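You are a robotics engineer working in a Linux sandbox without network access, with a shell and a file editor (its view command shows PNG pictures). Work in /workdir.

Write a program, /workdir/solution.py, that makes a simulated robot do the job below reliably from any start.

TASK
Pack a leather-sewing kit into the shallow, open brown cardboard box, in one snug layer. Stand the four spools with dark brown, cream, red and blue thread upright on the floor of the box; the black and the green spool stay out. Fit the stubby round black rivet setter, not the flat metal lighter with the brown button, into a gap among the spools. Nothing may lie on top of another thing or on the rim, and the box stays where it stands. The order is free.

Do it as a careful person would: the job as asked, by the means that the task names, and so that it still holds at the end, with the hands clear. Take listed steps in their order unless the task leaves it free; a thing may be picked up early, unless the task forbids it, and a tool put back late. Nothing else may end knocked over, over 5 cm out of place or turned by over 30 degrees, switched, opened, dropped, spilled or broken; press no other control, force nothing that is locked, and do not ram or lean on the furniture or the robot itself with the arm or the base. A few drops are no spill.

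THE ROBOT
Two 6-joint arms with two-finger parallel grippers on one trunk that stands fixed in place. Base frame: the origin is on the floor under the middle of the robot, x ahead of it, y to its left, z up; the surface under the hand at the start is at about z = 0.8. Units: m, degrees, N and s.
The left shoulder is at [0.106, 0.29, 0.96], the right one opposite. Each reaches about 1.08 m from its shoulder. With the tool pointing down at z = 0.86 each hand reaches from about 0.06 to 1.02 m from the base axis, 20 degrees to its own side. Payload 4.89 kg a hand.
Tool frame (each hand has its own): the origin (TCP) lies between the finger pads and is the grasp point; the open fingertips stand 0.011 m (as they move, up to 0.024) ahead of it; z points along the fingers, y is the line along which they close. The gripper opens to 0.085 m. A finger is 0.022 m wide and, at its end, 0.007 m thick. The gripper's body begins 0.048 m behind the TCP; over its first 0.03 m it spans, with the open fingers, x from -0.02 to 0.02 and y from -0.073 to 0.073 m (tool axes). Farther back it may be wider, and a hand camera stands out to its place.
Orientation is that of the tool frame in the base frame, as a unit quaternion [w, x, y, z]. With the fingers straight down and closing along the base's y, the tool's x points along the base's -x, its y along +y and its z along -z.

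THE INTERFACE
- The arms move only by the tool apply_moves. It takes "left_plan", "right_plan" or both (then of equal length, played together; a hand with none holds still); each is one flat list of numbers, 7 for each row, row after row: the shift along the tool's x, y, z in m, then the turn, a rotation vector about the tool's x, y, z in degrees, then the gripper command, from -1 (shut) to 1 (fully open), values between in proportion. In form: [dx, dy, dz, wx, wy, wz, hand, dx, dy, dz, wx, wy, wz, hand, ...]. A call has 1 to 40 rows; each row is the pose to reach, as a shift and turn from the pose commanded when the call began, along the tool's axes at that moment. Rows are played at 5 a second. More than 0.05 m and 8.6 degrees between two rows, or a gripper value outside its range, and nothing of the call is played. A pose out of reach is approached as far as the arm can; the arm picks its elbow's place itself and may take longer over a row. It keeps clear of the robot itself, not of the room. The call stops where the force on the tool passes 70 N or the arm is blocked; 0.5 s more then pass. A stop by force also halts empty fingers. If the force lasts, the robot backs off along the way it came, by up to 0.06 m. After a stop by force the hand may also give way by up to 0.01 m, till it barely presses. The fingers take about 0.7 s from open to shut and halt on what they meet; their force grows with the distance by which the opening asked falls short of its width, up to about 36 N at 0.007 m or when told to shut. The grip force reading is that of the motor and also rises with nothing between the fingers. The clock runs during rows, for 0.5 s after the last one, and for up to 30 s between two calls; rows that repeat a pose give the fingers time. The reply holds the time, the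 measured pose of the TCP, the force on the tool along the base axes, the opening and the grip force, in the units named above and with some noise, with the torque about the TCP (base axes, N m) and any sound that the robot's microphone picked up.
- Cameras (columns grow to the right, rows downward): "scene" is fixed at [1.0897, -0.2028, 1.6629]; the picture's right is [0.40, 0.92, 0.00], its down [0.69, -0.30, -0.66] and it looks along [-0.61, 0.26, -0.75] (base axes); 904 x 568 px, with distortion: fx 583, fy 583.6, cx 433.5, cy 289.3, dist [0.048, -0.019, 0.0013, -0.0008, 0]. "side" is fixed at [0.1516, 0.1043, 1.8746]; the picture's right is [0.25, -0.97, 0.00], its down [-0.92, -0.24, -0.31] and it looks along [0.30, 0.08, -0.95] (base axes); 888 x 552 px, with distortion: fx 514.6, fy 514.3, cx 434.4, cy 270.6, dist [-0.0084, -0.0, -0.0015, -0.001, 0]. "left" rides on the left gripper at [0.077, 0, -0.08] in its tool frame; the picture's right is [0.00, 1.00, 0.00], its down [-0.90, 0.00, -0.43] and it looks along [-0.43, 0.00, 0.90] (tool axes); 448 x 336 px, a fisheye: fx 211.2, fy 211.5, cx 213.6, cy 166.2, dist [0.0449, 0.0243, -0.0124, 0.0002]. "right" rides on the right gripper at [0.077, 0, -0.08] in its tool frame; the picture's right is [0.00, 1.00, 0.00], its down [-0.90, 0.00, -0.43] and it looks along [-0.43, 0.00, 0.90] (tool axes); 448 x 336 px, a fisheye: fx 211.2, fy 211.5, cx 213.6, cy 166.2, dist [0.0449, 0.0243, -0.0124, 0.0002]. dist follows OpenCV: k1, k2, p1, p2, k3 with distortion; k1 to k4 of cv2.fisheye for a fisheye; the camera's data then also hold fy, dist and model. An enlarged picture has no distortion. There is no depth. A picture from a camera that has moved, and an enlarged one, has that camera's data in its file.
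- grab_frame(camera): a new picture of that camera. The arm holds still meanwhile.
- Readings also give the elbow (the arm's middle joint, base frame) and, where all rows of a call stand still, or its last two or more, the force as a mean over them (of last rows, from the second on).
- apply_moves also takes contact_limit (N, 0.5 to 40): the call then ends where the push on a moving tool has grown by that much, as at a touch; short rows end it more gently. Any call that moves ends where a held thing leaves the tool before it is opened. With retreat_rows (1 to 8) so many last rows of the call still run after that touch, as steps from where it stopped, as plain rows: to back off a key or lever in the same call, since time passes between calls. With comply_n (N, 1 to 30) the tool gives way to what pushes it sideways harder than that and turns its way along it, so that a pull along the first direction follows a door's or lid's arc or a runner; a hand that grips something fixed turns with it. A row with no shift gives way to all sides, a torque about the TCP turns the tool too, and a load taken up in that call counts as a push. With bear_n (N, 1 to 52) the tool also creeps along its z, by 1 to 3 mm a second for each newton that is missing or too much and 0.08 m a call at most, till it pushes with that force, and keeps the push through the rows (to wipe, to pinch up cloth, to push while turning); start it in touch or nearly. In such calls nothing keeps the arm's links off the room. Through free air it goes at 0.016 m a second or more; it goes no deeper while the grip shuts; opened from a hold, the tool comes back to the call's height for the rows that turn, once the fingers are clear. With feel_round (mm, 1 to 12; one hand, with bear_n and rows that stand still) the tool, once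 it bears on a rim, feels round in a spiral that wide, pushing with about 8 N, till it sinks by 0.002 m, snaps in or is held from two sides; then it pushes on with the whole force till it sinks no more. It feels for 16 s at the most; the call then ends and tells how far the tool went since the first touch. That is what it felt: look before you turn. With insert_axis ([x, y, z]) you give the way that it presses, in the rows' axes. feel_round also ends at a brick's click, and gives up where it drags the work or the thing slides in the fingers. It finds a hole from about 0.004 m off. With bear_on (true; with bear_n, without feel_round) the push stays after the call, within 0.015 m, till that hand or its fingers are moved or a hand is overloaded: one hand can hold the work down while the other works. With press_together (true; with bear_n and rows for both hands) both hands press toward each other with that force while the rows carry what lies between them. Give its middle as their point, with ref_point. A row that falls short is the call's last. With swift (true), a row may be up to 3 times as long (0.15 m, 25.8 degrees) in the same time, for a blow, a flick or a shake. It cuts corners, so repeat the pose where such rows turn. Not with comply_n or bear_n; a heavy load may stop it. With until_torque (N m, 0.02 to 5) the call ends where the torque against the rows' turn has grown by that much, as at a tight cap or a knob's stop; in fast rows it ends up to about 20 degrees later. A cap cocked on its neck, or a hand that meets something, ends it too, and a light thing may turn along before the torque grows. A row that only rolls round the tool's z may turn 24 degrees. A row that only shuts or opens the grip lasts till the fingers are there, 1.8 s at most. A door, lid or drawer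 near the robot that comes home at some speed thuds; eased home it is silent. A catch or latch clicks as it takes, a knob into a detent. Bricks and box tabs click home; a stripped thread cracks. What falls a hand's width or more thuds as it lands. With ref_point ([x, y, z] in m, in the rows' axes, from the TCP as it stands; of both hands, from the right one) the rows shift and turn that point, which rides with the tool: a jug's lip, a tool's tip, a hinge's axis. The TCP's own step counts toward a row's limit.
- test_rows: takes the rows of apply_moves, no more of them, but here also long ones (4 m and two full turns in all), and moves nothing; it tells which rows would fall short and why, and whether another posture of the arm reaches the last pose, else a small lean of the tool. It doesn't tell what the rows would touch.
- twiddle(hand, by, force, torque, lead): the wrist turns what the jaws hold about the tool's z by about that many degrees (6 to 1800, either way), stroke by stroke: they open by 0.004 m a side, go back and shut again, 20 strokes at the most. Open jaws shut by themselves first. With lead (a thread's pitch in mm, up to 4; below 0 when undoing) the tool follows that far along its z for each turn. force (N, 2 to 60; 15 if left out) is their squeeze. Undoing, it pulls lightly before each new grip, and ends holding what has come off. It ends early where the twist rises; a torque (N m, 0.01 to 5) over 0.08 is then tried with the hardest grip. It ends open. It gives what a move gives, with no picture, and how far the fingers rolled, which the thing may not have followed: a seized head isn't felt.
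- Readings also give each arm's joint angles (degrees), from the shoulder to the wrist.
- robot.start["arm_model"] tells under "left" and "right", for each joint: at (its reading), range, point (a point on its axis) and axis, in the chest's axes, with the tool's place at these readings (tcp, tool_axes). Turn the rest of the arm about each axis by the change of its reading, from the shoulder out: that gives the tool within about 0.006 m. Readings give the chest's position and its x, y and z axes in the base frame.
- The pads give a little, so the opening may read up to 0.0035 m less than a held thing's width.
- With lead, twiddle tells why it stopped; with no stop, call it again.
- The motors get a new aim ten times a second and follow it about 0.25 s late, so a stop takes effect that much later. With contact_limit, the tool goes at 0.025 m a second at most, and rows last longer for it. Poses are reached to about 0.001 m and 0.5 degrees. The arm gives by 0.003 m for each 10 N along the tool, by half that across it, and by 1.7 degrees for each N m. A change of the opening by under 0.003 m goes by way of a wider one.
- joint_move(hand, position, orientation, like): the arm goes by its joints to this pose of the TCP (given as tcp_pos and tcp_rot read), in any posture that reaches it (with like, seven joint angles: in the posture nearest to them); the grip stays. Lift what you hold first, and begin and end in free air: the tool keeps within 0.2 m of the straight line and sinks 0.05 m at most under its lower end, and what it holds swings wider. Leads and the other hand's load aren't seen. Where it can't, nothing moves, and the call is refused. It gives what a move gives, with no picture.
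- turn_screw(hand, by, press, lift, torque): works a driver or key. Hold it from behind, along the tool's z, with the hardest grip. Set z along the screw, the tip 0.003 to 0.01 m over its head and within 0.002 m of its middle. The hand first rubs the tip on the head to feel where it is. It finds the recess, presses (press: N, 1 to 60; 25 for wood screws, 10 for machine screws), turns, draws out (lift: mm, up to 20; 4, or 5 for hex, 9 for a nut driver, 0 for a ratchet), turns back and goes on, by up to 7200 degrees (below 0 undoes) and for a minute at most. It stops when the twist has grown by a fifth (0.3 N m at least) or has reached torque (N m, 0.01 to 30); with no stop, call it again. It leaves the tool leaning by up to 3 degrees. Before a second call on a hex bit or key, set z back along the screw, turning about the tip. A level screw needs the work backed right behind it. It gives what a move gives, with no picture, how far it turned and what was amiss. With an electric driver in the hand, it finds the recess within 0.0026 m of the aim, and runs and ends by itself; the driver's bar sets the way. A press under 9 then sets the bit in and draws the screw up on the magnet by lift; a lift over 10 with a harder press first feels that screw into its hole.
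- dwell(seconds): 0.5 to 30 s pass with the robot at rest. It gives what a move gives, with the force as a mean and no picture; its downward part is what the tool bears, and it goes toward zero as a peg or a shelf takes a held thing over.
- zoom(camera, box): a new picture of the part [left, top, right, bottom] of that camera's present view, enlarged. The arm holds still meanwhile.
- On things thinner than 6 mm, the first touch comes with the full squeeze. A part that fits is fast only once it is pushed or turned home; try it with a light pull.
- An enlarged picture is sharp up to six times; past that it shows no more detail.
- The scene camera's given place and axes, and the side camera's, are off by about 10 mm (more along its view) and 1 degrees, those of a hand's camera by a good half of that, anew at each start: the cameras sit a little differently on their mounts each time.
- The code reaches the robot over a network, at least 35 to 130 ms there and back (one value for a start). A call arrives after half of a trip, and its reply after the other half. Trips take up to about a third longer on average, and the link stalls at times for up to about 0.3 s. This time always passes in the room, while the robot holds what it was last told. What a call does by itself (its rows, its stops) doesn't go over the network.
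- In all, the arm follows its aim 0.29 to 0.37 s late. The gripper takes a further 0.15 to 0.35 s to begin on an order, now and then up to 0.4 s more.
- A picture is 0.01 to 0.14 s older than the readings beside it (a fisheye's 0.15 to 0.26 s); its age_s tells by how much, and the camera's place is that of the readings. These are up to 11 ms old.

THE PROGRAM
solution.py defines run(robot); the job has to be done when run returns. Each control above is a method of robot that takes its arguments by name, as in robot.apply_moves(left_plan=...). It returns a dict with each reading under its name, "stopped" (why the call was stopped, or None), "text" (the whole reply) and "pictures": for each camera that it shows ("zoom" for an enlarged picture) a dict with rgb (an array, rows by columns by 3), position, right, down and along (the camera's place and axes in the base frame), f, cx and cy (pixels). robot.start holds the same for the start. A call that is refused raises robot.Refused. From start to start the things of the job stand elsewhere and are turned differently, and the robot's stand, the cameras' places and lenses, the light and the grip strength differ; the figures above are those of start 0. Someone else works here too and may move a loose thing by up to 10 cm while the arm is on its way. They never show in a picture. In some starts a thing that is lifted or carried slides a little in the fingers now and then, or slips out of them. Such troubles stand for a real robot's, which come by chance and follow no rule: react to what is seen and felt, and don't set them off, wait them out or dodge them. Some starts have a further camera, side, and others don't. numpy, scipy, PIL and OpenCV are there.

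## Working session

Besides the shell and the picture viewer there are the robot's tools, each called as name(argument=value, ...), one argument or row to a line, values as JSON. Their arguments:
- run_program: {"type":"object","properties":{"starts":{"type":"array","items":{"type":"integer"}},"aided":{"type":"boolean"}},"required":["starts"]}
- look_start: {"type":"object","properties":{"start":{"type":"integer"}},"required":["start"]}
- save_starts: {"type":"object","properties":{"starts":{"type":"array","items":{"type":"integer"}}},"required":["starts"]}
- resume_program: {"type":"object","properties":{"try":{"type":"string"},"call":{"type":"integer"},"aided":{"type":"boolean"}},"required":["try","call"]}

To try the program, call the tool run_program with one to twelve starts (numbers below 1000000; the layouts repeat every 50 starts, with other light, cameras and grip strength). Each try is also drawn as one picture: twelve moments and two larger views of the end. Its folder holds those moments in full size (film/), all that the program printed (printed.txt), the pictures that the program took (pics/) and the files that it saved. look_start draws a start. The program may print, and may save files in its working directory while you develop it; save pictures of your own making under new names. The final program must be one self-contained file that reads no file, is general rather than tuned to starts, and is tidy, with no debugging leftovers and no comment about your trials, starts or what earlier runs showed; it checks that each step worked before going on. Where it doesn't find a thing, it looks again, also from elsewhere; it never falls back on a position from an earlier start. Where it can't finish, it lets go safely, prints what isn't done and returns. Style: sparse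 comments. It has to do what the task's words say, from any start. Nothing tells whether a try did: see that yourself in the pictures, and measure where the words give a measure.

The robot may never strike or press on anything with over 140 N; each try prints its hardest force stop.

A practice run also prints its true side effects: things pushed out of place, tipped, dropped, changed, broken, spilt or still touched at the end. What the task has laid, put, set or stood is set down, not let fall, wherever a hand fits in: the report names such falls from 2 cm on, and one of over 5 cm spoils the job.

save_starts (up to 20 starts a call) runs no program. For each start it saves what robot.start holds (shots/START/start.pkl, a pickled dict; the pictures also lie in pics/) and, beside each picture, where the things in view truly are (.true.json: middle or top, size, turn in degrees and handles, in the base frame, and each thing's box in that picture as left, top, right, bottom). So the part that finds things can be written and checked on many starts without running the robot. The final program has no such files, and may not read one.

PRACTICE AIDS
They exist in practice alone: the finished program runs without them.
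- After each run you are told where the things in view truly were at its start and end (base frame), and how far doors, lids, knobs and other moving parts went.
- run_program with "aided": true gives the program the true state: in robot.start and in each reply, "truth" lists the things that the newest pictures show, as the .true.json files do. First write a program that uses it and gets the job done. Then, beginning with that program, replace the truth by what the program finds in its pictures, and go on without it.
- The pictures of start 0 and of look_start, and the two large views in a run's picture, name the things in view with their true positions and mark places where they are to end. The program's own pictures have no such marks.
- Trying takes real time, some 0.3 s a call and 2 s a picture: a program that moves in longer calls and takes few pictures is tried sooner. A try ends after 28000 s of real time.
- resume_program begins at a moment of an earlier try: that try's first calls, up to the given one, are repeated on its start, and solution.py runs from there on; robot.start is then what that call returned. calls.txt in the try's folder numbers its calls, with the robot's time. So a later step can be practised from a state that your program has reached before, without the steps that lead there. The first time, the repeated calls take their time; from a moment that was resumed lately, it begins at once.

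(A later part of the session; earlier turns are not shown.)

```bash
cd /workdir && ls -la . dev runs && cat dev/vis.py
```

```text
.:
total 48
drwxr-xr-x  8 agent agent 4096 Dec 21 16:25 .
drwxr-xr-x 22 root  root  4096 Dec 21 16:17 ..
drwxr-xr-x  2 agent agent 4096 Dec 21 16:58 dev
-rw-r--r--  1 agent agent  802 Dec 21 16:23 mont.py
drwxr-xr-x  2 agent agent 4096 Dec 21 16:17 pics
drwxr-xr-x 15 agent agent 4096 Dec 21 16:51 runs
drwxr-xr-x 22 agent agent 4096 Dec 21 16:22 shots
-rw-r--r--  1 agent agent 9176 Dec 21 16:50 solution.py
drwxr-xr-x  3 agent agent 4096 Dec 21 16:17 start0
drwxr-xr-x  2 agent agent 4096 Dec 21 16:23 v

dev:
total 84
drwxr-xr-x 2 agent agent  4096 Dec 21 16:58 .
drwxr-xr-x 8 agent agent  4096 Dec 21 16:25 ..
-rw-r--r-- 1 agent agent  2395 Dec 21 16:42 base.py
-rw-r--r-- 1 agent agent  4794 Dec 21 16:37 cam.py
-rw-r--r-- 1 agent agent   854 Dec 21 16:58 data.py
-rw-r--r-- 1 agent agent  1026 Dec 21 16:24 ex1.py
-rw-r--r-- 1 agent agent  1916 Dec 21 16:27 ex2.py
-rw-r--r-- 1 agent agent  1053 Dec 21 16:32 ex3.py
-rw-r--r-- 1 agent agent  1540 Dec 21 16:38 ex4.py
-rw-r--r-- 1 agent agent  6781 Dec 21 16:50 ex5.py
-rw-r--r-- 1 agent agent  1194 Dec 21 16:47 ex6.py
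-rw-r--r-- 1 agent agent   753 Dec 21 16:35 t1.py
-rw-r--r-- 1 agent agent   618 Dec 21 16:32 t2.py
-rw-r--r-- 1 agent agent  1111 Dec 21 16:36 t3.py
-rw-r--r-- 1 agent agent   995 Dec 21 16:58 t4.py
-rw-r--r-- 1 agent agent 12634 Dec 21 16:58 vis.py

runs:
total 60
drwxr-xr-x 15 agent agent 4096 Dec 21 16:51 .
drwxr-xr-x  8 agent agent 4096 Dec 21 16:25 ..
drwxr-xr-x  4 agent agent 4096 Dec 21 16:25 002_start0
drwxr-xr-x  4 agent agent 4096 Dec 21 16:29 003_start5
drwxr-xr-x  4 agent agent 4096 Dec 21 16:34 004_start8
drwxr-xr-x  4 agent agent 4096 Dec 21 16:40 005_start19
drwxr-xr-x  4 agent agent 4096 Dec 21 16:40 005_start2
drwxr-xr-x  4 agent agent 4096 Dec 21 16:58 006_start0
drwxr-xr-x  4 agent agent 4096 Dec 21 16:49 007_start9
drwxr-xr-x  4 agent agent 4096 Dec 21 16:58 008_start1
drwxr-xr-x  4 agent agent 4096 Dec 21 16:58 008_start2
drwxr-xr-x  4 agent agent 4096 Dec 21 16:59 008_start3
drwxr-xr-x  4 agent agent 4096 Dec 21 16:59 008_start4
drwxr-xr-x  4 agent agent 4096 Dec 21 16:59 008_start6
drwxr-xr-x  4 agent agent 4096 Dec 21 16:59 008_start7
import cv2
import numpy as np
from scipy.optimize import least_squares
from scipy.spatial.transform import Rotation

TABLE = 0.8
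BOX_HALF = np.array([0.060, 0.0625])
WALL, RIM, FLOOR = 0.003, TABLE + 0.040, TABLE + 0.004
SPOOL_R, SPOOL_H, THREAD_R, HOLE_R = 0.0205, 0.047, 0.0185, 0.0062
SETTER_LEN, HEAD_LEN, HEAD_R, SHANK_R = 0.044, 0.024, 0.010, 0.0066
WANTED = ("dark brown", "cream", "red", "blue")


# ---------------------------------------------------------------- geometry

def norm(v):
    return float(np.linalg.norm(v))


def heading(deg):
    return np.stack([np.cos(np.radians(deg)), np.sin(np.radians(deg))], -1)


def bearing(v):
    return float(np.degrees(np.arctan2(v[1], v[0])))


def wrap(deg, period=360):
    return (deg + period / 2) % period - period / 2


def at(xy, z):
    xy = np.asarray(xy, float)[..., :2]
    return np.concatenate([xy, np.broadcast_to(z, xy.shape[:-1])[..., None]], -1)


def blur(img, sigma):
    return cv2.GaussianBlur(img, (0, 0), sigma)


def peaks(score, floor, spacing):
    top = cv2.dilate(score, np.ones((spacing, spacing), np.uint8))
    cells = np.argwhere((score >= top) & (score > floor))
    return cells[np.argsort(-score[tuple(cells.T)])]


def ridge(profiles):
    """Place (in samples, interpolated) and height of the maximum of each row."""
    k = np.clip(profiles.argmax(1), 1, profiles.shape[1] - 2)
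    a, b, c = (profiles[np.arange(len(k)), k + d] for d in (-1, 0, 1))
    return k + np.clip(0.5 * (a - c) / np.minimum(a - 2 * b + c, -1e-9), -1, 1), b


# ---------------------------------------------------------------- cameras

class View:
    """A hand camera's picture; mount is the camera's shift and turn from its stated pose."""

    def __init__(self, picture, mount=np.zeros(6)):
        self.rgb = np.asarray(picture["rgb"], np.float32)
        self.stated_axes = Rotation.from_matrix(
            np.c_[picture["right"], picture["down"], picture["along"]]).as_matrix()
        self.stated_pos = np.array(picture["position"], float)
        self.focal = np.array([picture["f"], picture.get("fy", picture["f"])])
        self.centre = np.array([picture["cx"], picture["cy"]]) - 0.5
        self.fisheye = picture["dist"] if picture.get("model") == "fisheye" else None
        self.remount(mount)

    def remount(self, mount):
        self.pos = self.stated_pos + self.stated_axes @ mount[:3]
        self.axes = self.stated_axes @ Rotation.from_rotvec(mount[3:]).as_matrix()

    def project(self, points):
        d = (np.asarray(points, float) - self.pos) @ self.axes
        if self.fisheye is None:
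            scale = 1 / np.maximum(d[..., 2], 1e-3)
        else:
            r = np.hypot(d[..., 0], d[..., 1]) + 1e-12
            angle = np.minimum(np.arctan2(r, d[..., 2]), 1.4)
            scale = angle * np.polyval([*self.fisheye[::-1], 1], angle ** 2) / r
        return d[..., :2] * scale[..., None] * self.focal + self.centre

    def sample(self, points, horizon=0.25):
        """Colours at a grid of points, and which of them lie in the picture ahead of the fingers."""
        uv = self.project(points).astype(np.float32)
        colours = cv2.remap(self.rgb, uv[..., 0], uv[..., 1], cv2.INTER_CUBIC, borderMode=cv2.BORDER_REPLICATE)
        seen = np.all((uv > 1) & (uv < np.array(self.rgb.shape[1::-1]) - 2), -1)
        if self.fisheye is not None:
            n = (uv - self.centre) / self.focal
            seen &= (np.hypot(n[..., 0], n[..., 1]) < 1.05) & (n[..., 1] < horizon)
        return np.maximum(colours, 0), seen

    def chart(self, middle, half, z, res, horizon=0.25):
        """The picture laid flat on the plane at height z: colours, mask and each cell's x, y."""
        steps = np.arange(-half, half + res / 2, res)
        xy = np.stack(np.meshgrid(middle[0] + steps, middle[1] + steps, indexing="ij"), -1)
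        return *self.sample(at(xy, z), horizon), xy


def grain_matches(views, reach):
    """Patches of bare wood found in two views: view numbers, both rays and a weight matrix."""
    middle, res, h = np.mean([v.pos[:2] for v in views], 0), 0.0012, 14
    maps = []
    for view in views:
        img, seen, xy = view.chart(middle, 0.3, TABLE, res, horizon=0.17)
        grey = np.log(img.mean(2) + 20)
        grain = blur(grey, 1.0) - blur(grey, 5)
        bare = seen & (blur(grey, 3) > np.median(grey[seen]) - 0.3) & (blur(np.abs(grain), 3) < 0.07)
        maps.append((grain, cv2.erode(bare.astype(np.uint8), np.ones((2 * h + 7,) * 2, np.uint8))))
    found, m = [], h + reach
    for i, (a, mask_a) in enumerate(maps):
        for j, (b, mask_b) in enumerate(maps[:i]):
            mask = np.pad((mask_a & mask_b)[m:-m, m:-m], m)
            corners = cv2.goodFeaturesToTrack(a, 80, 0.001, 11, mask=mask, blockSize=17)
            for c, r in [] if corners is None else corners[:, 0].astype(int):
                fit = cv2.matchTemplate(b[r - m:r + m + 1, c - m:c + m + 1],
                                        a[r - h:r + h + 1, c - h:c + h + 1], cv2.TM_CCOEFF_NORMED)
                y, x = np.unravel_index(fit.argmax(), fit.shape)
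                if fit[y, x] < 0.7 or min(x, y) == 0 or max(x, y) == 2 * reach:
                    continue
                n = fit[y - 1:y + 2, x - 1:x + 2].astype(float)
                cross = (n[0, 2] + n[2, 0] - n[2, 2] - n[0, 0]) / 4
                curve = np.array([[2 * n[1, 1] - n[0, 1] - n[2, 1], cross], [cross, 2 * n[1, 1] - n[1, 0] - n[1, 2]]])
                sharp, axes = np.linalg.eigh(curve)
                if sharp[0] < 0.004:
                    continue
                shift = np.linalg.solve(curve, [n[2, 1] - n[0, 1], n[1, 2] - n[1, 0]]) / 2 + [y - reach, x - reach]
                found.append((i, j, (at(xy[r, c], TABLE) - views[i].pos) @ views[i].axes,
                              (at(xy[r, c] + shift * res, TABLE) - views[j].pos) @ views[j].axes,
                              (axes * np.sqrt(np.minimum(sharp / (1.02 - n[1, 1]), 1))).T))
    return [np.array(column) for column in zip(*found)]


def calibrate(views):
    """The mount at which all views agree on the table's grain, and how many patches then agree."""
    axes, places = np.array([v.stated_axes for v in views]), np.array([v.stated_pos for v in views])

    def landing(mount, k, rays):
        start = places[k] + axes[k] @ mount[:3]
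        rays = np.einsum("nij,nj->ni", axes[k], Rotation.from_rotvec(mount[3:]).apply(rays))
        return start[:, :2] + rays[:, :2] * ((TABLE - start[:, 2]) / rays[:, 2])[:, None]

    def misfit(mount, i, j, rays_i, rays_j, weight):
        gaps = np.einsum("nij,nj->ni", weight, landing(mount, i, rays_i) - landing(mount, j, rays_j))
        return np.r_[gaps.ravel() * 1000, mount * 15]

    mount, agreeing = np.zeros(6), 0
    for reach, scales in ((22, (4, 1.2, 0.4)), (4, (0.3,))):
        matches = grain_matches(views, reach)
        if not matches:
            break
        for scale in scales:
            fit = least_squares(misfit, mount, args=matches, loss="cauchy", f_scale=scale, x_scale=0.003)
            mount = fit.x
        for view in views:
            view.remount(mount)
        agreeing = int((np.hypot(*fit.fun[:-6].reshape(-1, 2).T) < 0.7).sum())
    return mount, agreeing


# ---------------------------------------------------------------- spools

def fit_top(view, xy, z, horizon=0.25):
    """Centre of a spool's upper flange near xy, or None if what lies there is no such flange."""
    rays, radii = heading(np.arange(0, 360, 10)), np.arange(0, 0.027, 0.00025)
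    inner = (radii > 0.003) & (radii < 0.0095)
    for _ in range(3):
        colours, seen = view.sample(at(xy + rays[:, None] * radii[:, None], z), horizon)
        grey = cv2.GaussianBlur(colours.mean(2), (9, 1), 1.5)
        place, _ = ridge(np.gradient(grey, axis=1)[:, inner])
        edge = radii[inner][0] + place * 0.00025
        terms, keep = np.c_[rays, np.ones(len(rays))], np.ones(len(rays), bool)
        for limit in (0.0012, 0.0007):
            circle = np.linalg.lstsq(terms[keep], edge[keep], rcond=None)[0]
            keep = np.abs(terms @ circle - edge) < limit
        xy = xy + circle[:2]
    logs = np.log(colours + 8)

    def band(r0, r1):
        return logs[:, (radii >= r0) & (radii <= r1)].mean(1)

    flange, hole = band(0.009, 0.016), band(0.002, 0.0045)
    tint = lambda c: c[:, 0] - c[:, 1]
    outside, brink = band(0.0225, 0.0255), band(0.016, 0.0185)
    step = np.abs(outside - brink).max(1) + 2 * np.abs(tint(outside) - tint(brink))
    return xy, dict(seen=seen[:, inner].mean(), keep=keep.mean(), r=circle[2] * 1000,
                    dark=np.percentile((flange - hole).mean(1), 15),
                    rough=np.percentile(np.abs(band(0.009, 0.012) - band(0.014, 0.017)).max(1), 80),
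                    step=np.percentile(step, 25), red=np.median(tint(outside) - tint(flange)), holetint=np.median(tint(hole) - tint(flange)))


def spool_tops(view, middle, half, z, horizon=0.25):
    img, seen, xy = view.chart(middle, half, z, 0.0015, horizon)
    grey = np.log(img.mean(2) + 8)
    r = np.hypot(*np.mgrid[-12:13, -12:13]) * 0.0015
    disc, ring = (m.astype(np.float32) / m.sum() for m in (r < 0.005, (r > 0.009) & (r < 0.017)))
    flange = cv2.filter2D(grey, -1, ring)
    spread = np.sqrt(np.maximum(cv2.filter2D(grey * grey, -1, ring) - flange ** 2, 0))
    score = (flange - cv2.filter2D(grey, -1, disc) - 2 * spread) * seen
    return [fit_top(view, xy[r, c], z, horizon) for r, c in peaks(score, 0.06, 13)[:25]]


def thread_ratio(view, xy, foot):
    facing = heading(bearing(view.pos[:2] - xy) + np.linspace(-35, 35, 15))
    thread, _ = view.sample(at(xy + THREAD_R * facing[:, None] + np.zeros((8, 1)), foot + np.linspace(0.010, 0.028, 8)))
    flange, _ = view.sample(at(xy + 0.014 * facing[:, None], foot + SPOOL_H))
    return np.log((np.median(thread, (0, 1)) + 3) / (np.median(flange, (0, 1)) + 3))


# ---------------------------------------------------------------- box

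def brownness(img):
    return np.log((img[..., 0] + 10) / (img[..., 2] + 10))


def box_guesses(view):
    """Brown squares of the box's size, as (score, xy, yaw)."""
    res = 0.004
    img, seen, xy = view.chart(view.pos, 0.4, RIM - 0.015, res)
    brown = brownness(img)
    brown = np.clip((brown - np.median(brown[seen & (img.mean(2) > np.median(img.mean(2)[seen]))])) / 0.45, 0, 1) * seen
    cells = np.moveaxis(np.mgrid[-30:31, -30:31], 0, -1) * res
    yaws, scores = np.arange(0, 90, 7.5), []
    for yaw in yaws:
        out = np.abs(cells @ heading(np.array([yaw, yaw + 90])).T).max(-1)
        inside, around = (out > 0.025) & (out < 0.058), (out > 0.069) & (out < 0.083)
        scores.append(cv2.filter2D(brown, -1, inside / inside.sum() - around / around.sum()))
    best, turn = np.max(scores, 0), np.argmax(scores, 0)
    return [(float(best[r, c]), xy[r, c], yaws[turn[r, c]]) for r, c in peaks(best, 0.3, 25)]


def fit_box(view, xy, yaw, half=None, horizon=0.25):
    """Middle, yaw and half sizes of the box's outline, and the share of each side that backs it."""
    free = half is None
    half = np.full(2, BOX_HALF.mean()) if free else half
    along = np.linspace(-0.052, 0.052, 27)
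    for reach in (0.012, 0.005, 0.003):
        offsets = np.arange(-reach, reach + 1e-6, 0.00025)
        terms, gaps, sides = [], [], []
        for side in range(4):
            out, run = heading(yaw + 90 * side), heading(yaw + 90 * side + 90)
            z = RIM if (view.pos[:2] - xy) @ out < half[side % 2] else TABLE
            points = xy + along[:, None, None] * run + (half[side % 2] + offsets)[:, None] * out
            colours, seen = view.sample(at(points, z), horizon)
            slope = np.gradient(cv2.GaussianBlur(np.log(colours[..., 2] + 60), (9, 1), 1.5), axis=1)
            place, height = ridge(slope)
            for k in np.flatnonzero(seen.all(1) & (height > 0.015)):
                terms.append([*out, -along[k], side % 2 == 0 and free, side % 2 == 1 and free])
                gaps.append(offsets[0] + place[k] * 0.00025)
                sides.append(side)
        if len(gaps) < 12:
            return xy, yaw, half, np.zeros(4)
        terms, gaps, step = np.array(terms, float), np.array(gaps), np.zeros(5)
        for scale in np.geomspace(reach, 0.0004, 8):
            w = 1 / np.hypot(1, ((gaps - terms @ step) / scale) ** 2)
            step = np.linalg.lstsq(terms * w[:, None], gaps * w, rcond=1e-4)[0]
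        xy, yaw, half = xy + step[:2], yaw + np.degrees(step[2]), half + step[3:]
    backing = np.bincount(np.array(sides)[np.abs(gaps - terms @ step) < 0.0009], minlength=4) / len(along)
    return xy, yaw, half, backing
```

```bash
cd /workdir && cat dev/base.py dev/ex5.py dev/data.py dev/t4.py mont.py
```

```text
import numpy as np, cv2, pickle, time
from scipy.spatial.transform import Rotation as Rot

def qR(q): return Rot.from_quat([q[1],q[2],q[3],q[0]]).as_matrix()
def Rq(R):
    x,y,z,w=Rot.from_matrix(R).as_quat(); return [float(w),float(x),float(y),float(z)]
VERB=False
DOWN=np.diag([-1.,1,-1])
def rv(v): return Rot.from_rotvec(np.radians(v)).as_matrix()
def down(yaw=0,lean=(0,0)): return rv([lean[0],lean[1],0])@rv([0,0,yaw])@DOWN

class Arm:
    def __init__(s,robot,name):
        s.robot=robot; s.name=name; s.r=robot.start; s.sync(); s.g=1.0
    def sync(s):
        s.p=np.array(s.r[s.name+'_tcp_pos']); s.R=qR(s.r[s.name+'_tcp_rot'])
    def rows(s,p,R,g,step=0.04,ang=8):
        d=s.R.T@(np.array(p)-s.p); w=np.degrees(Rot.from_matrix(s.R.T@R).as_rotvec())
        n=int(max(1,np.ceil(np.linalg.norm(d)/step),np.ceil(np.linalg.norm(w)/ang)))
        return [float(x) for k in range(1,n+1) for x in (*(d*k/n),*(w*k/n),g)]
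    def move(s,p=None,R=None,g=None,step=0.04,hold=1,**kw):
        p=s.p if p is None else np.array(p,float); R=s.R if R is None else R; g=s.g if g is None else g
        rows=s.rows(p,R,g,step); rows+=rows[-7:]*hold
        t=time.time()
        s.r=s.robot.apply_moves(**{s.name+'_plan':rows},**kw)
        s.g=g
        s.p,s.R=p,R
        e=np.array(s.r[s.name+'_tcp_pos'])-p
        if VERB or s.r['stopped'] and 'as much as' not in s.r['stopped']: print('move',s.name,np.round(p,4),'err',np.round(e,4),'stop',s.r['stopped'],'gap',s.r[s.name+'_finger_gap'],'F',s.r[s.name+'_ft_force'],list(s.r.get('pictures',{})),'%.1f'%(time.time()-t))
        if s.r['stopped']: s.sync()
        return s.r
    def test(s,p,R):
        return s.robot.test_rows(**{s.name+'_plan':s.rows(p,R,s.g,0.1,30)})
    def go(s,p=None,R=None,g=None,step=0.04,n=2,**kw):
        p=s.p.copy() if p is None else np.array(p,float); R=s.R if R is None else R
        for k in range(n):
            s.sync(); r=s.move(p,R,g,step,hold=0,**kw)
            if r['stopped'] or np.linalg.norm(r[s.name+'_tcp_pos']-p)<0.0004: break
        return r
def G(gap): return float(np.clip(gap/0.0425-1,-1,1))
def tip(gap): return np.interp(gap,[0,0.0213,0.0423,0.0512,0.0642,0.085],[0.0239,0.024,0.0221,0.0206,0.0181,0.0109])
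def tr(r,*names):
    for t in r.get('truth',[]):
        if any(n in t['name'] for n in names): print('      ',{k:t[k] for k in ('name','centre','yaw','tilt','now') if k in t})
def wrap(a): return (a+180)%360-180
def run(robot):
    out=[]
    try: job(robot,out)
    finally: pickle.dump(out,open('ex.pkl','wb'))
def job(robot,out):
    H={'left':Arm(robot,'left'),'right':Arm(robot,'right')}
    sg={'left':1,'right':-1}
    for h in H.values(): h.yaw=0
    def shot(tag,h):
        r=robot.grab_frame(camera=h.name); out.append((tag,h.name,r)); return r
    def zoom(tag,h,r,S,w):
        c=r['pictures'][h.name]
        d=np.array(S)-c['position']; x,y,z=d@c['right'],d@c['down'],d@c['along']
        th=np.arctan2(np.hypot(x,y),z); k=th/np.hypot(x,y)*c['f']
        u,v=c['cx']+k*x,c['cy']+k*y
        r=robot.zoom(camera=h.name,box=[int(max(0,u-w)),int(max(0,v-w)),int(u+w),int(v+w)]); out.append((tag,h.name,r)); return r
    def get(r,name,near=None):
        c=[t for t in r['truth'] if t['name']==name and 'centre' in t]
        if near is not None: c.sort(key=lambda t:np.linalg.norm(np.array(t['centre'][:2])-near[:2]))
        return c[0] if c else None
    def fly(h,p,yaw,lean=(0,0),g=None,n=1,**kw):
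        if abs(yaw-h.yaw)>150: h.go((h.p+p)/2,down((yaw+h.yaw)/2),g,n=1,**kw)
        h.yaw=yaw
        return h.go(p,down(yaw,lean),g,n=n,**kw)
    def park(h):
        if h.p[2]<0.95: h.go([h.p[0],h.p[1],0.97],n=1)
        fly(h,np.array([0.45,0.48*sg[h.name],1.12]),0,g=1)
    def held(tag,h,name):
        r=h.r; p=np.array(r[h.name+'_tcp_pos']); t=get(r,name,p)
        print(tag,r['t'],'gap',r[h.name+'_finger_gap'],r[h.name+'_grasp_force'],t and (np.round(qR(r[h.name+'_tcp_rot']).T@(t['centre']-p)*1000),t['centre'],t['tilt']),[l for l in r['text'].split('\n') if 'sound' in l or 'hear' in l])
    for h in H.values(): park(h)
    spools=[]
    def note(r):
        for t in r['truth']:
            if t['name']=='thread spool' and t['centre'][0]<0.9 and all(np.linalg.norm(np.array(t['centre'])-s)>0.02 for s in spools): spools.append(np.array(t['centre']))
    note(robot.start)
    S=np.array(get(robot.start,'rivet setter')['centre'])
    for n,h in H.items():
        s=sg[n]
        for x,y,z,yaw,lean in [(0.45,0.48,1.12,0,(0,0)),(0.45,0.15,1.12,0,(0,0)),(0.46,0.2,0.97,80,(0,0)),(0.44,0.25,1.02,150,(0,0)),(0.5,0.25,0.95,0,(0,15)),(0.45,0.25,0.97,-80,(0,0))]:
            fly(h,np.array([x,y*s,z]),-yaw*s,lean); r=shot('cal',h); note(r)
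            B=get(r,'gift box') or (B if 'B' in dir() else None)
        fly(h,np.array([0.6,0.1*s,1.15]),-100*s)
        fly(h,np.array([0.74,0.08*s,1.15]),-150*s); r=shot('far',h); zoom('farz',h,r,S,37)
        fly(h,np.array([0.6,0.2*s,1.15]),-80*s)
        park(h)
    print(len(spools),'spools')
    Bc=np.array(B['centre']); last=None
    ZT=0.847-0.028+tip(0.041)
    corners=[(1,1),(1,-1),(-1,1),(-1,-1)]
    for sp,(cu,cv) in zip(spools,corners):
        h=H['left' if sp[1]>0 else 'right']
        if last and last is not h: park(last)
        last=h
        u=np.radians(B['yaw']); U=np.array([np.cos(u),np.sin(u),0]); V=np.array([-U[1],U[0],0])
        D=U*cu+V*cv; D/=np.linalg.norm(D)
        yaw=(np.degrees(np.arctan2(D[1],D[0]))-90+90)%180-90
        for att in range(3):
            fly(h,np.r_[sp[:2],0.96],yaw,g=G(0.065))
            h.go(np.r_[sp[:2],0.92])
            r=shot('spool',h); r=zoom('spoolz',h,r,sp,45); t=get(r,'thread spool',sp); new=np.array(t['centre'])
            if np.linalg.norm(new-sp)>0.005: print('SPOOL MOVED',sp,new,t['tilt']); sp=new; continue
            r=h.go(np.r_[sp[:2],ZT],step=0.01,contact_limit=4,n=1)
            if r['stopped']: print('stop on the way down',r[h.name+'_tcp_pos'],get(r,'thread spool',sp)); h.go(np.r_[sp[:2],0.92]); continue
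            h.move(g=-1,hold=0); held('grip',h,'thread spool')
            if h.r[h.name+'_finger_gap']>0.03: break
            h.go(np.r_[sp[:2],0.92],g=1)
        h.go(np.r_[sp[:2],ZT+0.075],step=0.02,n=1); held('lift',h,'thread spool')
        for att in range(3):
            P=Bc+D*0.02
            h.go(np.r_[P[:2],ZT+0.075],step=0.03); held('over',h,'thread spool')
            r=shot('boxheld',h); B2=get(r,'gift box')
            if np.linalg.norm(B2['centre']-Bc)>0.003: print('BOX MOVED',Bc,B2); B=B2; Bc=np.array(B['centre']); continue
            break
        if h.r[h.name+'_finger_gap']<0.03:
            print('LOST',get(r,'thread spool',h.p)); h.go(h.p+[0,0,0.1],g=1); shot('lost',h); continue
        r=h.go(np.r_[P[:2],ZT],step=0.005,contact_limit=3,n=1); held('down',h,'thread spool'); print('   dz',r[h.name+'_tcp_pos'][2]-ZT)
        h.sync(); h.move(g=G(0.050),hold=0)
        Z2=0.8425+tip(0.041)
        h.go(np.r_[P[:2],Z2],step=0.01); h.move(g=-1,hold=0); held('regrip',h,'thread spool')
        shot('boxlow',h); P=Bc+U*cu*0.035+V*cv*0.0375
        h.go(h.p+[0,0,0.002],n=1); h.go(np.r_[P[:2],Z2+0.002],step=0.004,contact_limit=3)
        r=h.go(np.r_[P[:2],Z2-0.003],step=0.002,contact_limit=2,n=1); held('down2',h,'thread spool')
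        h.sync(); h.move(g=G(0.049),hold=0); h.go(np.r_[P[:2],0.92],step=0.02,n=1)
        c=Bc+down(yaw)@[-0.065,0,0]; h.go(np.r_[c[:2],0.97],g=1,n=1)
        r=shot('box',h); r=zoom('boxz',h,r,Bc+[0,0,0.02],80)
        t=get(r,'thread spool',P); print('placed',np.round((t['centre']-P)*1000)[:2],t['tilt'],get(r,'gift box')['centre'],get(r,'gift box')['yaw']); Bc=np.array(get(r,'gift box')['centre'])
    L=H['left']
    if last is not L: park(last)
    for att in range(3):
        fly(L,np.array([0.6,S[1],1.0]),-85,g=G(0.056))
        fly(L,S+[0,-0.07,0.09],-85,(0,-14))
        r=shot('set',L); r=zoom('setz',L,r,S,45); t=get(r,'rivet setter')
        if np.linalg.norm(t['centre']-S)>0.003: print('SETTER MOVED',t); S=np.array(t['centre']); continue
        break
    ay=t['yaw']+90
    a=np.array([np.cos(np.radians(ay)),np.sin(np.radians(ay)),0]); b=np.array([-a[1],a[0],0])
    Rm=rv(-8*b)@down(ay-90)
    def pose(gap,zfar):
        far=S+a*(gap/2); far[2]=zfar
        return far-Rm@[0,np.sign(Rm[:,1]@a)*gap/2,tip(gap)]
    L.go(pose(0.056,0.86),Rm)
    L.go(pose(0.045,0.8125),step=0.005,contact_limit=3)
    L.move(g=-1,hold=0); shot('sgrip',L); held('sgrip',L,'rivet setter')
    L.go(L.p+[0,0,0.075],step=0.01,n=1); held('slift',L,'rivet setter')
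    yaw=wrap(B['yaw']+90); yaw=yaw-180 if yaw>0 else yaw
    L.go([0.65,S[1],0.91],down(-85),step=0.03,n=1); held('smid',L,'rivet setter')
    fly(L,np.r_[Bc[:2],0.91],yaw,n=2,step=0.03); shot('sbox',L); held('sover',L,'rivet setter')
    if L.r['left_finger_gap']<0.03: print('LOST setter',get(L.r,'rivet setter')); return
    r=L.go(np.r_[Bc[:2],0.83],step=0.004,contact_limit=3,n=1); held('sdown',L,'rivet setter'); print(r['left_tcp_pos'])
    L.sync(); L.move(g=G(0.052),hold=0); L.go(np.r_[Bc[:2],0.92],step=0.01,n=1)
    c=Bc+down(yaw)@[-0.065,0,0]; L.go(np.r_[c[:2],0.97],g=1,n=1)
    r=shot('box',L); r=zoom('boxz',L,r,Bc+[0,0,0.02],80); tr(r,'setter')
import pickle,glob,os,sys,time
sys.path.insert(0,'/workdir/dev'); sys.path.insert(0,'/workdir')
from vis import *
np.set_printoptions(suppress=True,linewidth=200)
def load(d,force=False):
    o=pickle.load(open(d+'/ex.pkl','rb'))
    if force or not os.path.exists(d+'/mount.pkl'):
        M={}
        for n in('left','right'):
            t=time.time(); M[n],k=calibrate([View(r['pictures'][n]) for t_,h,r in o if t_=='cal' and h==n])
            print(d,n,np.round(M[n][:3]*1000,1),np.round(np.degrees(M[n][3:]),2),k,round(time.time()-t,1))
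        pickle.dump(M,open(d+'/mount.pkl','wb'))
    M=pickle.load(open(d+'/mount.pkl','rb'))
    return [(t,h,View(list(r['pictures'].values())[0],M[h]),r['truth']) for t,h,r in o]
RUNS=sorted(glob.glob('/workdir/runs/00[68]_*'))
def things(T,name): return [t for t in T if t['name']==name and 'centre' in t]
from data import *
rows={'T':[],'F':[]}
for d in RUNS:
    D=load(d); allsp=[np.array(t['centre']) for x in D for t in things(x[3],'thread spool')]
    errs=[]; miss=0; n=0
    for tag,h,v,T in D:
        if tag not in('cal','spool'): continue
        res=spool_tops(v,v.pos,0.4,TABLE+SPOOL_H)
        for xy,q in res:
            dd=min(allsp,key=lambda s:norm(s[:2]-xy)); e=xy-dd[:2]
            if abs(dd[2]-0.823)>0.002 and norm(e)<0.02: continue
            rows['T' if norm(e)<0.008 else 'F'].append([q[k] for k in q]+[norm(xy-v.pos[:2])/(v.pos[2]-0.847)])
            if tag=='spool' and norm(e)<0.008 and norm(xy-v.pos[:2])<0.09: errs.append((np.round(e*1000,1).tolist(),np.round(thread_ratio(v,xy,TABLE),2)))
    for e,c in errs: print(d[-6:],e,'lum %.2f rg %.2f bg %.2f'%(c.mean(),c[0]-c[1],c[2]-c[1]))
print(list(q))
for k in rows:
    a=np.array(rows[k]); print(k,len(a)); print(np.round(np.percentile(a,[0,2,10,50,90,98,100],axis=0),2))
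pickle.dump(rows,open('/tmp/rows.pkl','wb'))
import sys, cv2, numpy as np
def mont(ims, cols, w=None, labels=None):
    w = w or max(i.shape[1] for i in ims)
    ims=[cv2.resize(i,(w,int(i.shape[0]*w/i.shape[1])),interpolation=cv2.INTER_AREA if i.shape[1]>w else cv2.INTER_CUBIC) for i in ims]
    h=max(i.shape[0] for i in ims)
    rows=(len(ims)+cols-1)//cols
    out=np.zeros((rows*h,cols*w,3),np.uint8)
    for k,i in enumerate(ims):
        i=i.copy()
        if labels: cv2.putText(i,str(labels[k]),(4,16),cv2.FONT_HERSHEY_SIMPLEX,0.5,(0,255,255),1,cv2.LINE_AA)
        out[(k//cols)*h:(k//cols)*h+i.shape[0],(k%cols)*w:(k%cols+1)*w]=i
    return out
if __name__=='__main__':
    out,cols,w=sys.argv[1],int(sys.argv[2]),int(sys.argv[3])
    fs=sys.argv[4:]
    cv2.imwrite(out,mont([cv2.imread(f) for f in fs],cols,w,[f[-32:] for f in fs]))
```

```bash
cd /workdir && ls runs/008_start1 runs/008_start1/pics | head -80; cat runs/008_start1/printed.txt | head -50
```

```text
runs/008_start1:
calls.txt
ex.pkl
film
film.png
mount.pkl
pics
printed.txt
solution.py

runs/008_start1/pics:
000_left.json
000_left.png
000_right.json
000_right.png
000_scene.json
000_scene.png
000_side.json
000_side.png
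005_left.json
005_left.png
007_left.json
007_left.png
010_left.json
010_left.png
012_left.json
012_left.png
015_left.json
015_left.png
017_left.json
017_left.png
023_left.json
023_left.png
024_zoom.json
024_zoom.png
029_right.json
029_right.png
031_right.json
031_right.png
034_right.json
034_right.png
036_right.json
036_right.png
039_right.json
039_right.png
041_right.json
041_right.png
047_right.json
047_right.png
048_zoom.json
048_zoom.png
055_left.json
055_left.png
056_zoom.json
056_zoom.png
064_left.json
064_left.png
072_left.json
072_left.png
081_left.json
081_left.png
082_zoom.json
082_zoom.png
087_left.json
087_left.png
088_zoom.json
088_zoom.png
096_left.json
096_left.png
102_left.json
102_left.png
110_left.json
110_left.png
111_zoom.json
111_zoom.png
117_right.json
117_right.png
118_zoom.json
118_zoom.png
125_right.json
4 spools
grip 79.4 gap 0.0387 32.9 (array([ 0.,  0., 17.]), [0.432, 0.253, 0.824], 0) []
lift 81.0 gap 0.0387 32.5 (array([-0., -0., 17.]), [0.431, 0.253, 0.9], 0) []
over 84.3 gap 0.0387 32.3 (array([ 0., -0., 17.]), [0.544, 0.107, 0.9], 1) []
down 88.5 gap 0.0387 32.3 (array([-0.,  0., 16.]), [0.545, 0.107, 0.828], 0) []
   dz 0.003182380952380992
regrip 94.3 gap 0.0383 32.5 (array([-0.,  0., 38.]), [0.545, 0.107, 0.827], 0) []
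down2 100.0 gap 0.0383 32.2 (array([-0.,  1., 38.]), [0.519, 0.09, 0.827], 0) []
placed [1. 0.] 0 [0.562, 0.117, 0.82] 165.0
grip 116.6 gap 0.0383 32.2 (array([-1., -0., 17.]), [0.372, 0.017, 0.824], 0) []
lift 118.2 gap 0.0383 32.8 (array([-0.,  0., 18.]), [0.372, 0.016, 0.899], 0) []
over 121.6 gap 0.0383 33.2 (array([-0., -0., 17.]), [0.553, 0.134, 0.899], 0) []
down 125.9 gap 0.0383 32.7 (array([-1.,  0., 18.]), [0.552, 0.135, 0.827], 0) []
   dz 0.003982380952380904
regrip 130.9 gap 0.038 32.2 (array([ 0., -1., 37.]), [0.552, 0.134, 0.828], 0) []
down2 135.7 gap 0.038 32.0 (array([-0.,  1., 37.]), [0.538, 0.163, 0.828], 0) []
placed [ 0. -0.] 0 [0.562, 0.116, 0.82] 165.0
grip 153.8 gap 0.0409 33.6 (array([-1.,  0., 18.]), [0.357, -0.276, 0.824], 0) []
lift 155.4 gap 0.0409 32.5 (array([-1.,  0., 18.]), [0.357, -0.275, 0.898], 0) []
over 160.2 gap 0.0409 32.7 (array([-0.,  0., 18.]), [0.573, 0.099, 0.899], 0) []
down 164.3 gap 0.0409 32.4 (array([-0.,  0., 18.]), [0.573, 0.099, 0.828], 0) []
   dz 0.004282380952380982
regrip 170.0 gap 0.0407 32.8 (array([-1.,  0., 37.]), [0.573, 0.099, 0.828], 0) []
down2 175.8 gap 0.0407 32.6 (array([-0., -1., 37.]), [0.587, 0.071, 0.828], 0) []
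placed [1. 0.] 0 [0.562, 0.116, 0.82] 165.0
grip 192.3 gap 0.0384 33.8 (array([-1.,  0., 17.]), [0.526, -0.394, 0.824], 0) []
lift 193.9 gap 0.0384 32.8 (array([-1.,  0., 18.]), [0.527, -0.396, 0.899], 0) []
over 199.3 gap 0.0384 32.8 (array([-1.,  0., 18.]), [0.58, 0.125, 0.899], 0) []
down 203.4 gap 0.0384 32.6 (array([-0.,  0., 17.]), [0.58, 0.126, 0.828], 0) []
   dz 0.003982380952380904
regrip 209.4 gap 0.0387 33.1 (array([-1., -0., 37.]), [0.579, 0.125, 0.828], 1) []
down2 215.1 gap 0.0387 32.7 (array([-0.,  0., 37.]), [0.606, 0.143, 0.828], 1) []
placed [-1. -0.] 0 [0.562, 0.116, 0.82] 165.0
sgrip 237.1 gap 0.0445 32.9 (array([ 1., -1., 22.]), [0.855, 0.087, 0.81], 90) []
slift 239.9 gap 0.0445 32.8 (array([ 1.,  0., 22.]), [0.855, 0.09, 0.883], 90) []
smid 242.0 gap 0.0445 32.1 (array([ 1., -0., 22.]), [0.65, 0.086, 0.888], 99) []
sover 244.6 gap 0.0445 32.5 (array([ 1.,  0., 22.]), [0.562, 0.116, 0.887], 98) []
sdown 249.6 gap 0.0445 32.2 (array([ 1., -1., 22.]), [0.561, 0.117, 0.814], 98) []
[0.5614, 0.1157, 0.8357]
       {'name': 'rivet setter', 'centre': [0.56, 0.117, 0.814], 'yaw': -105.0, 'tilt': 90}
```

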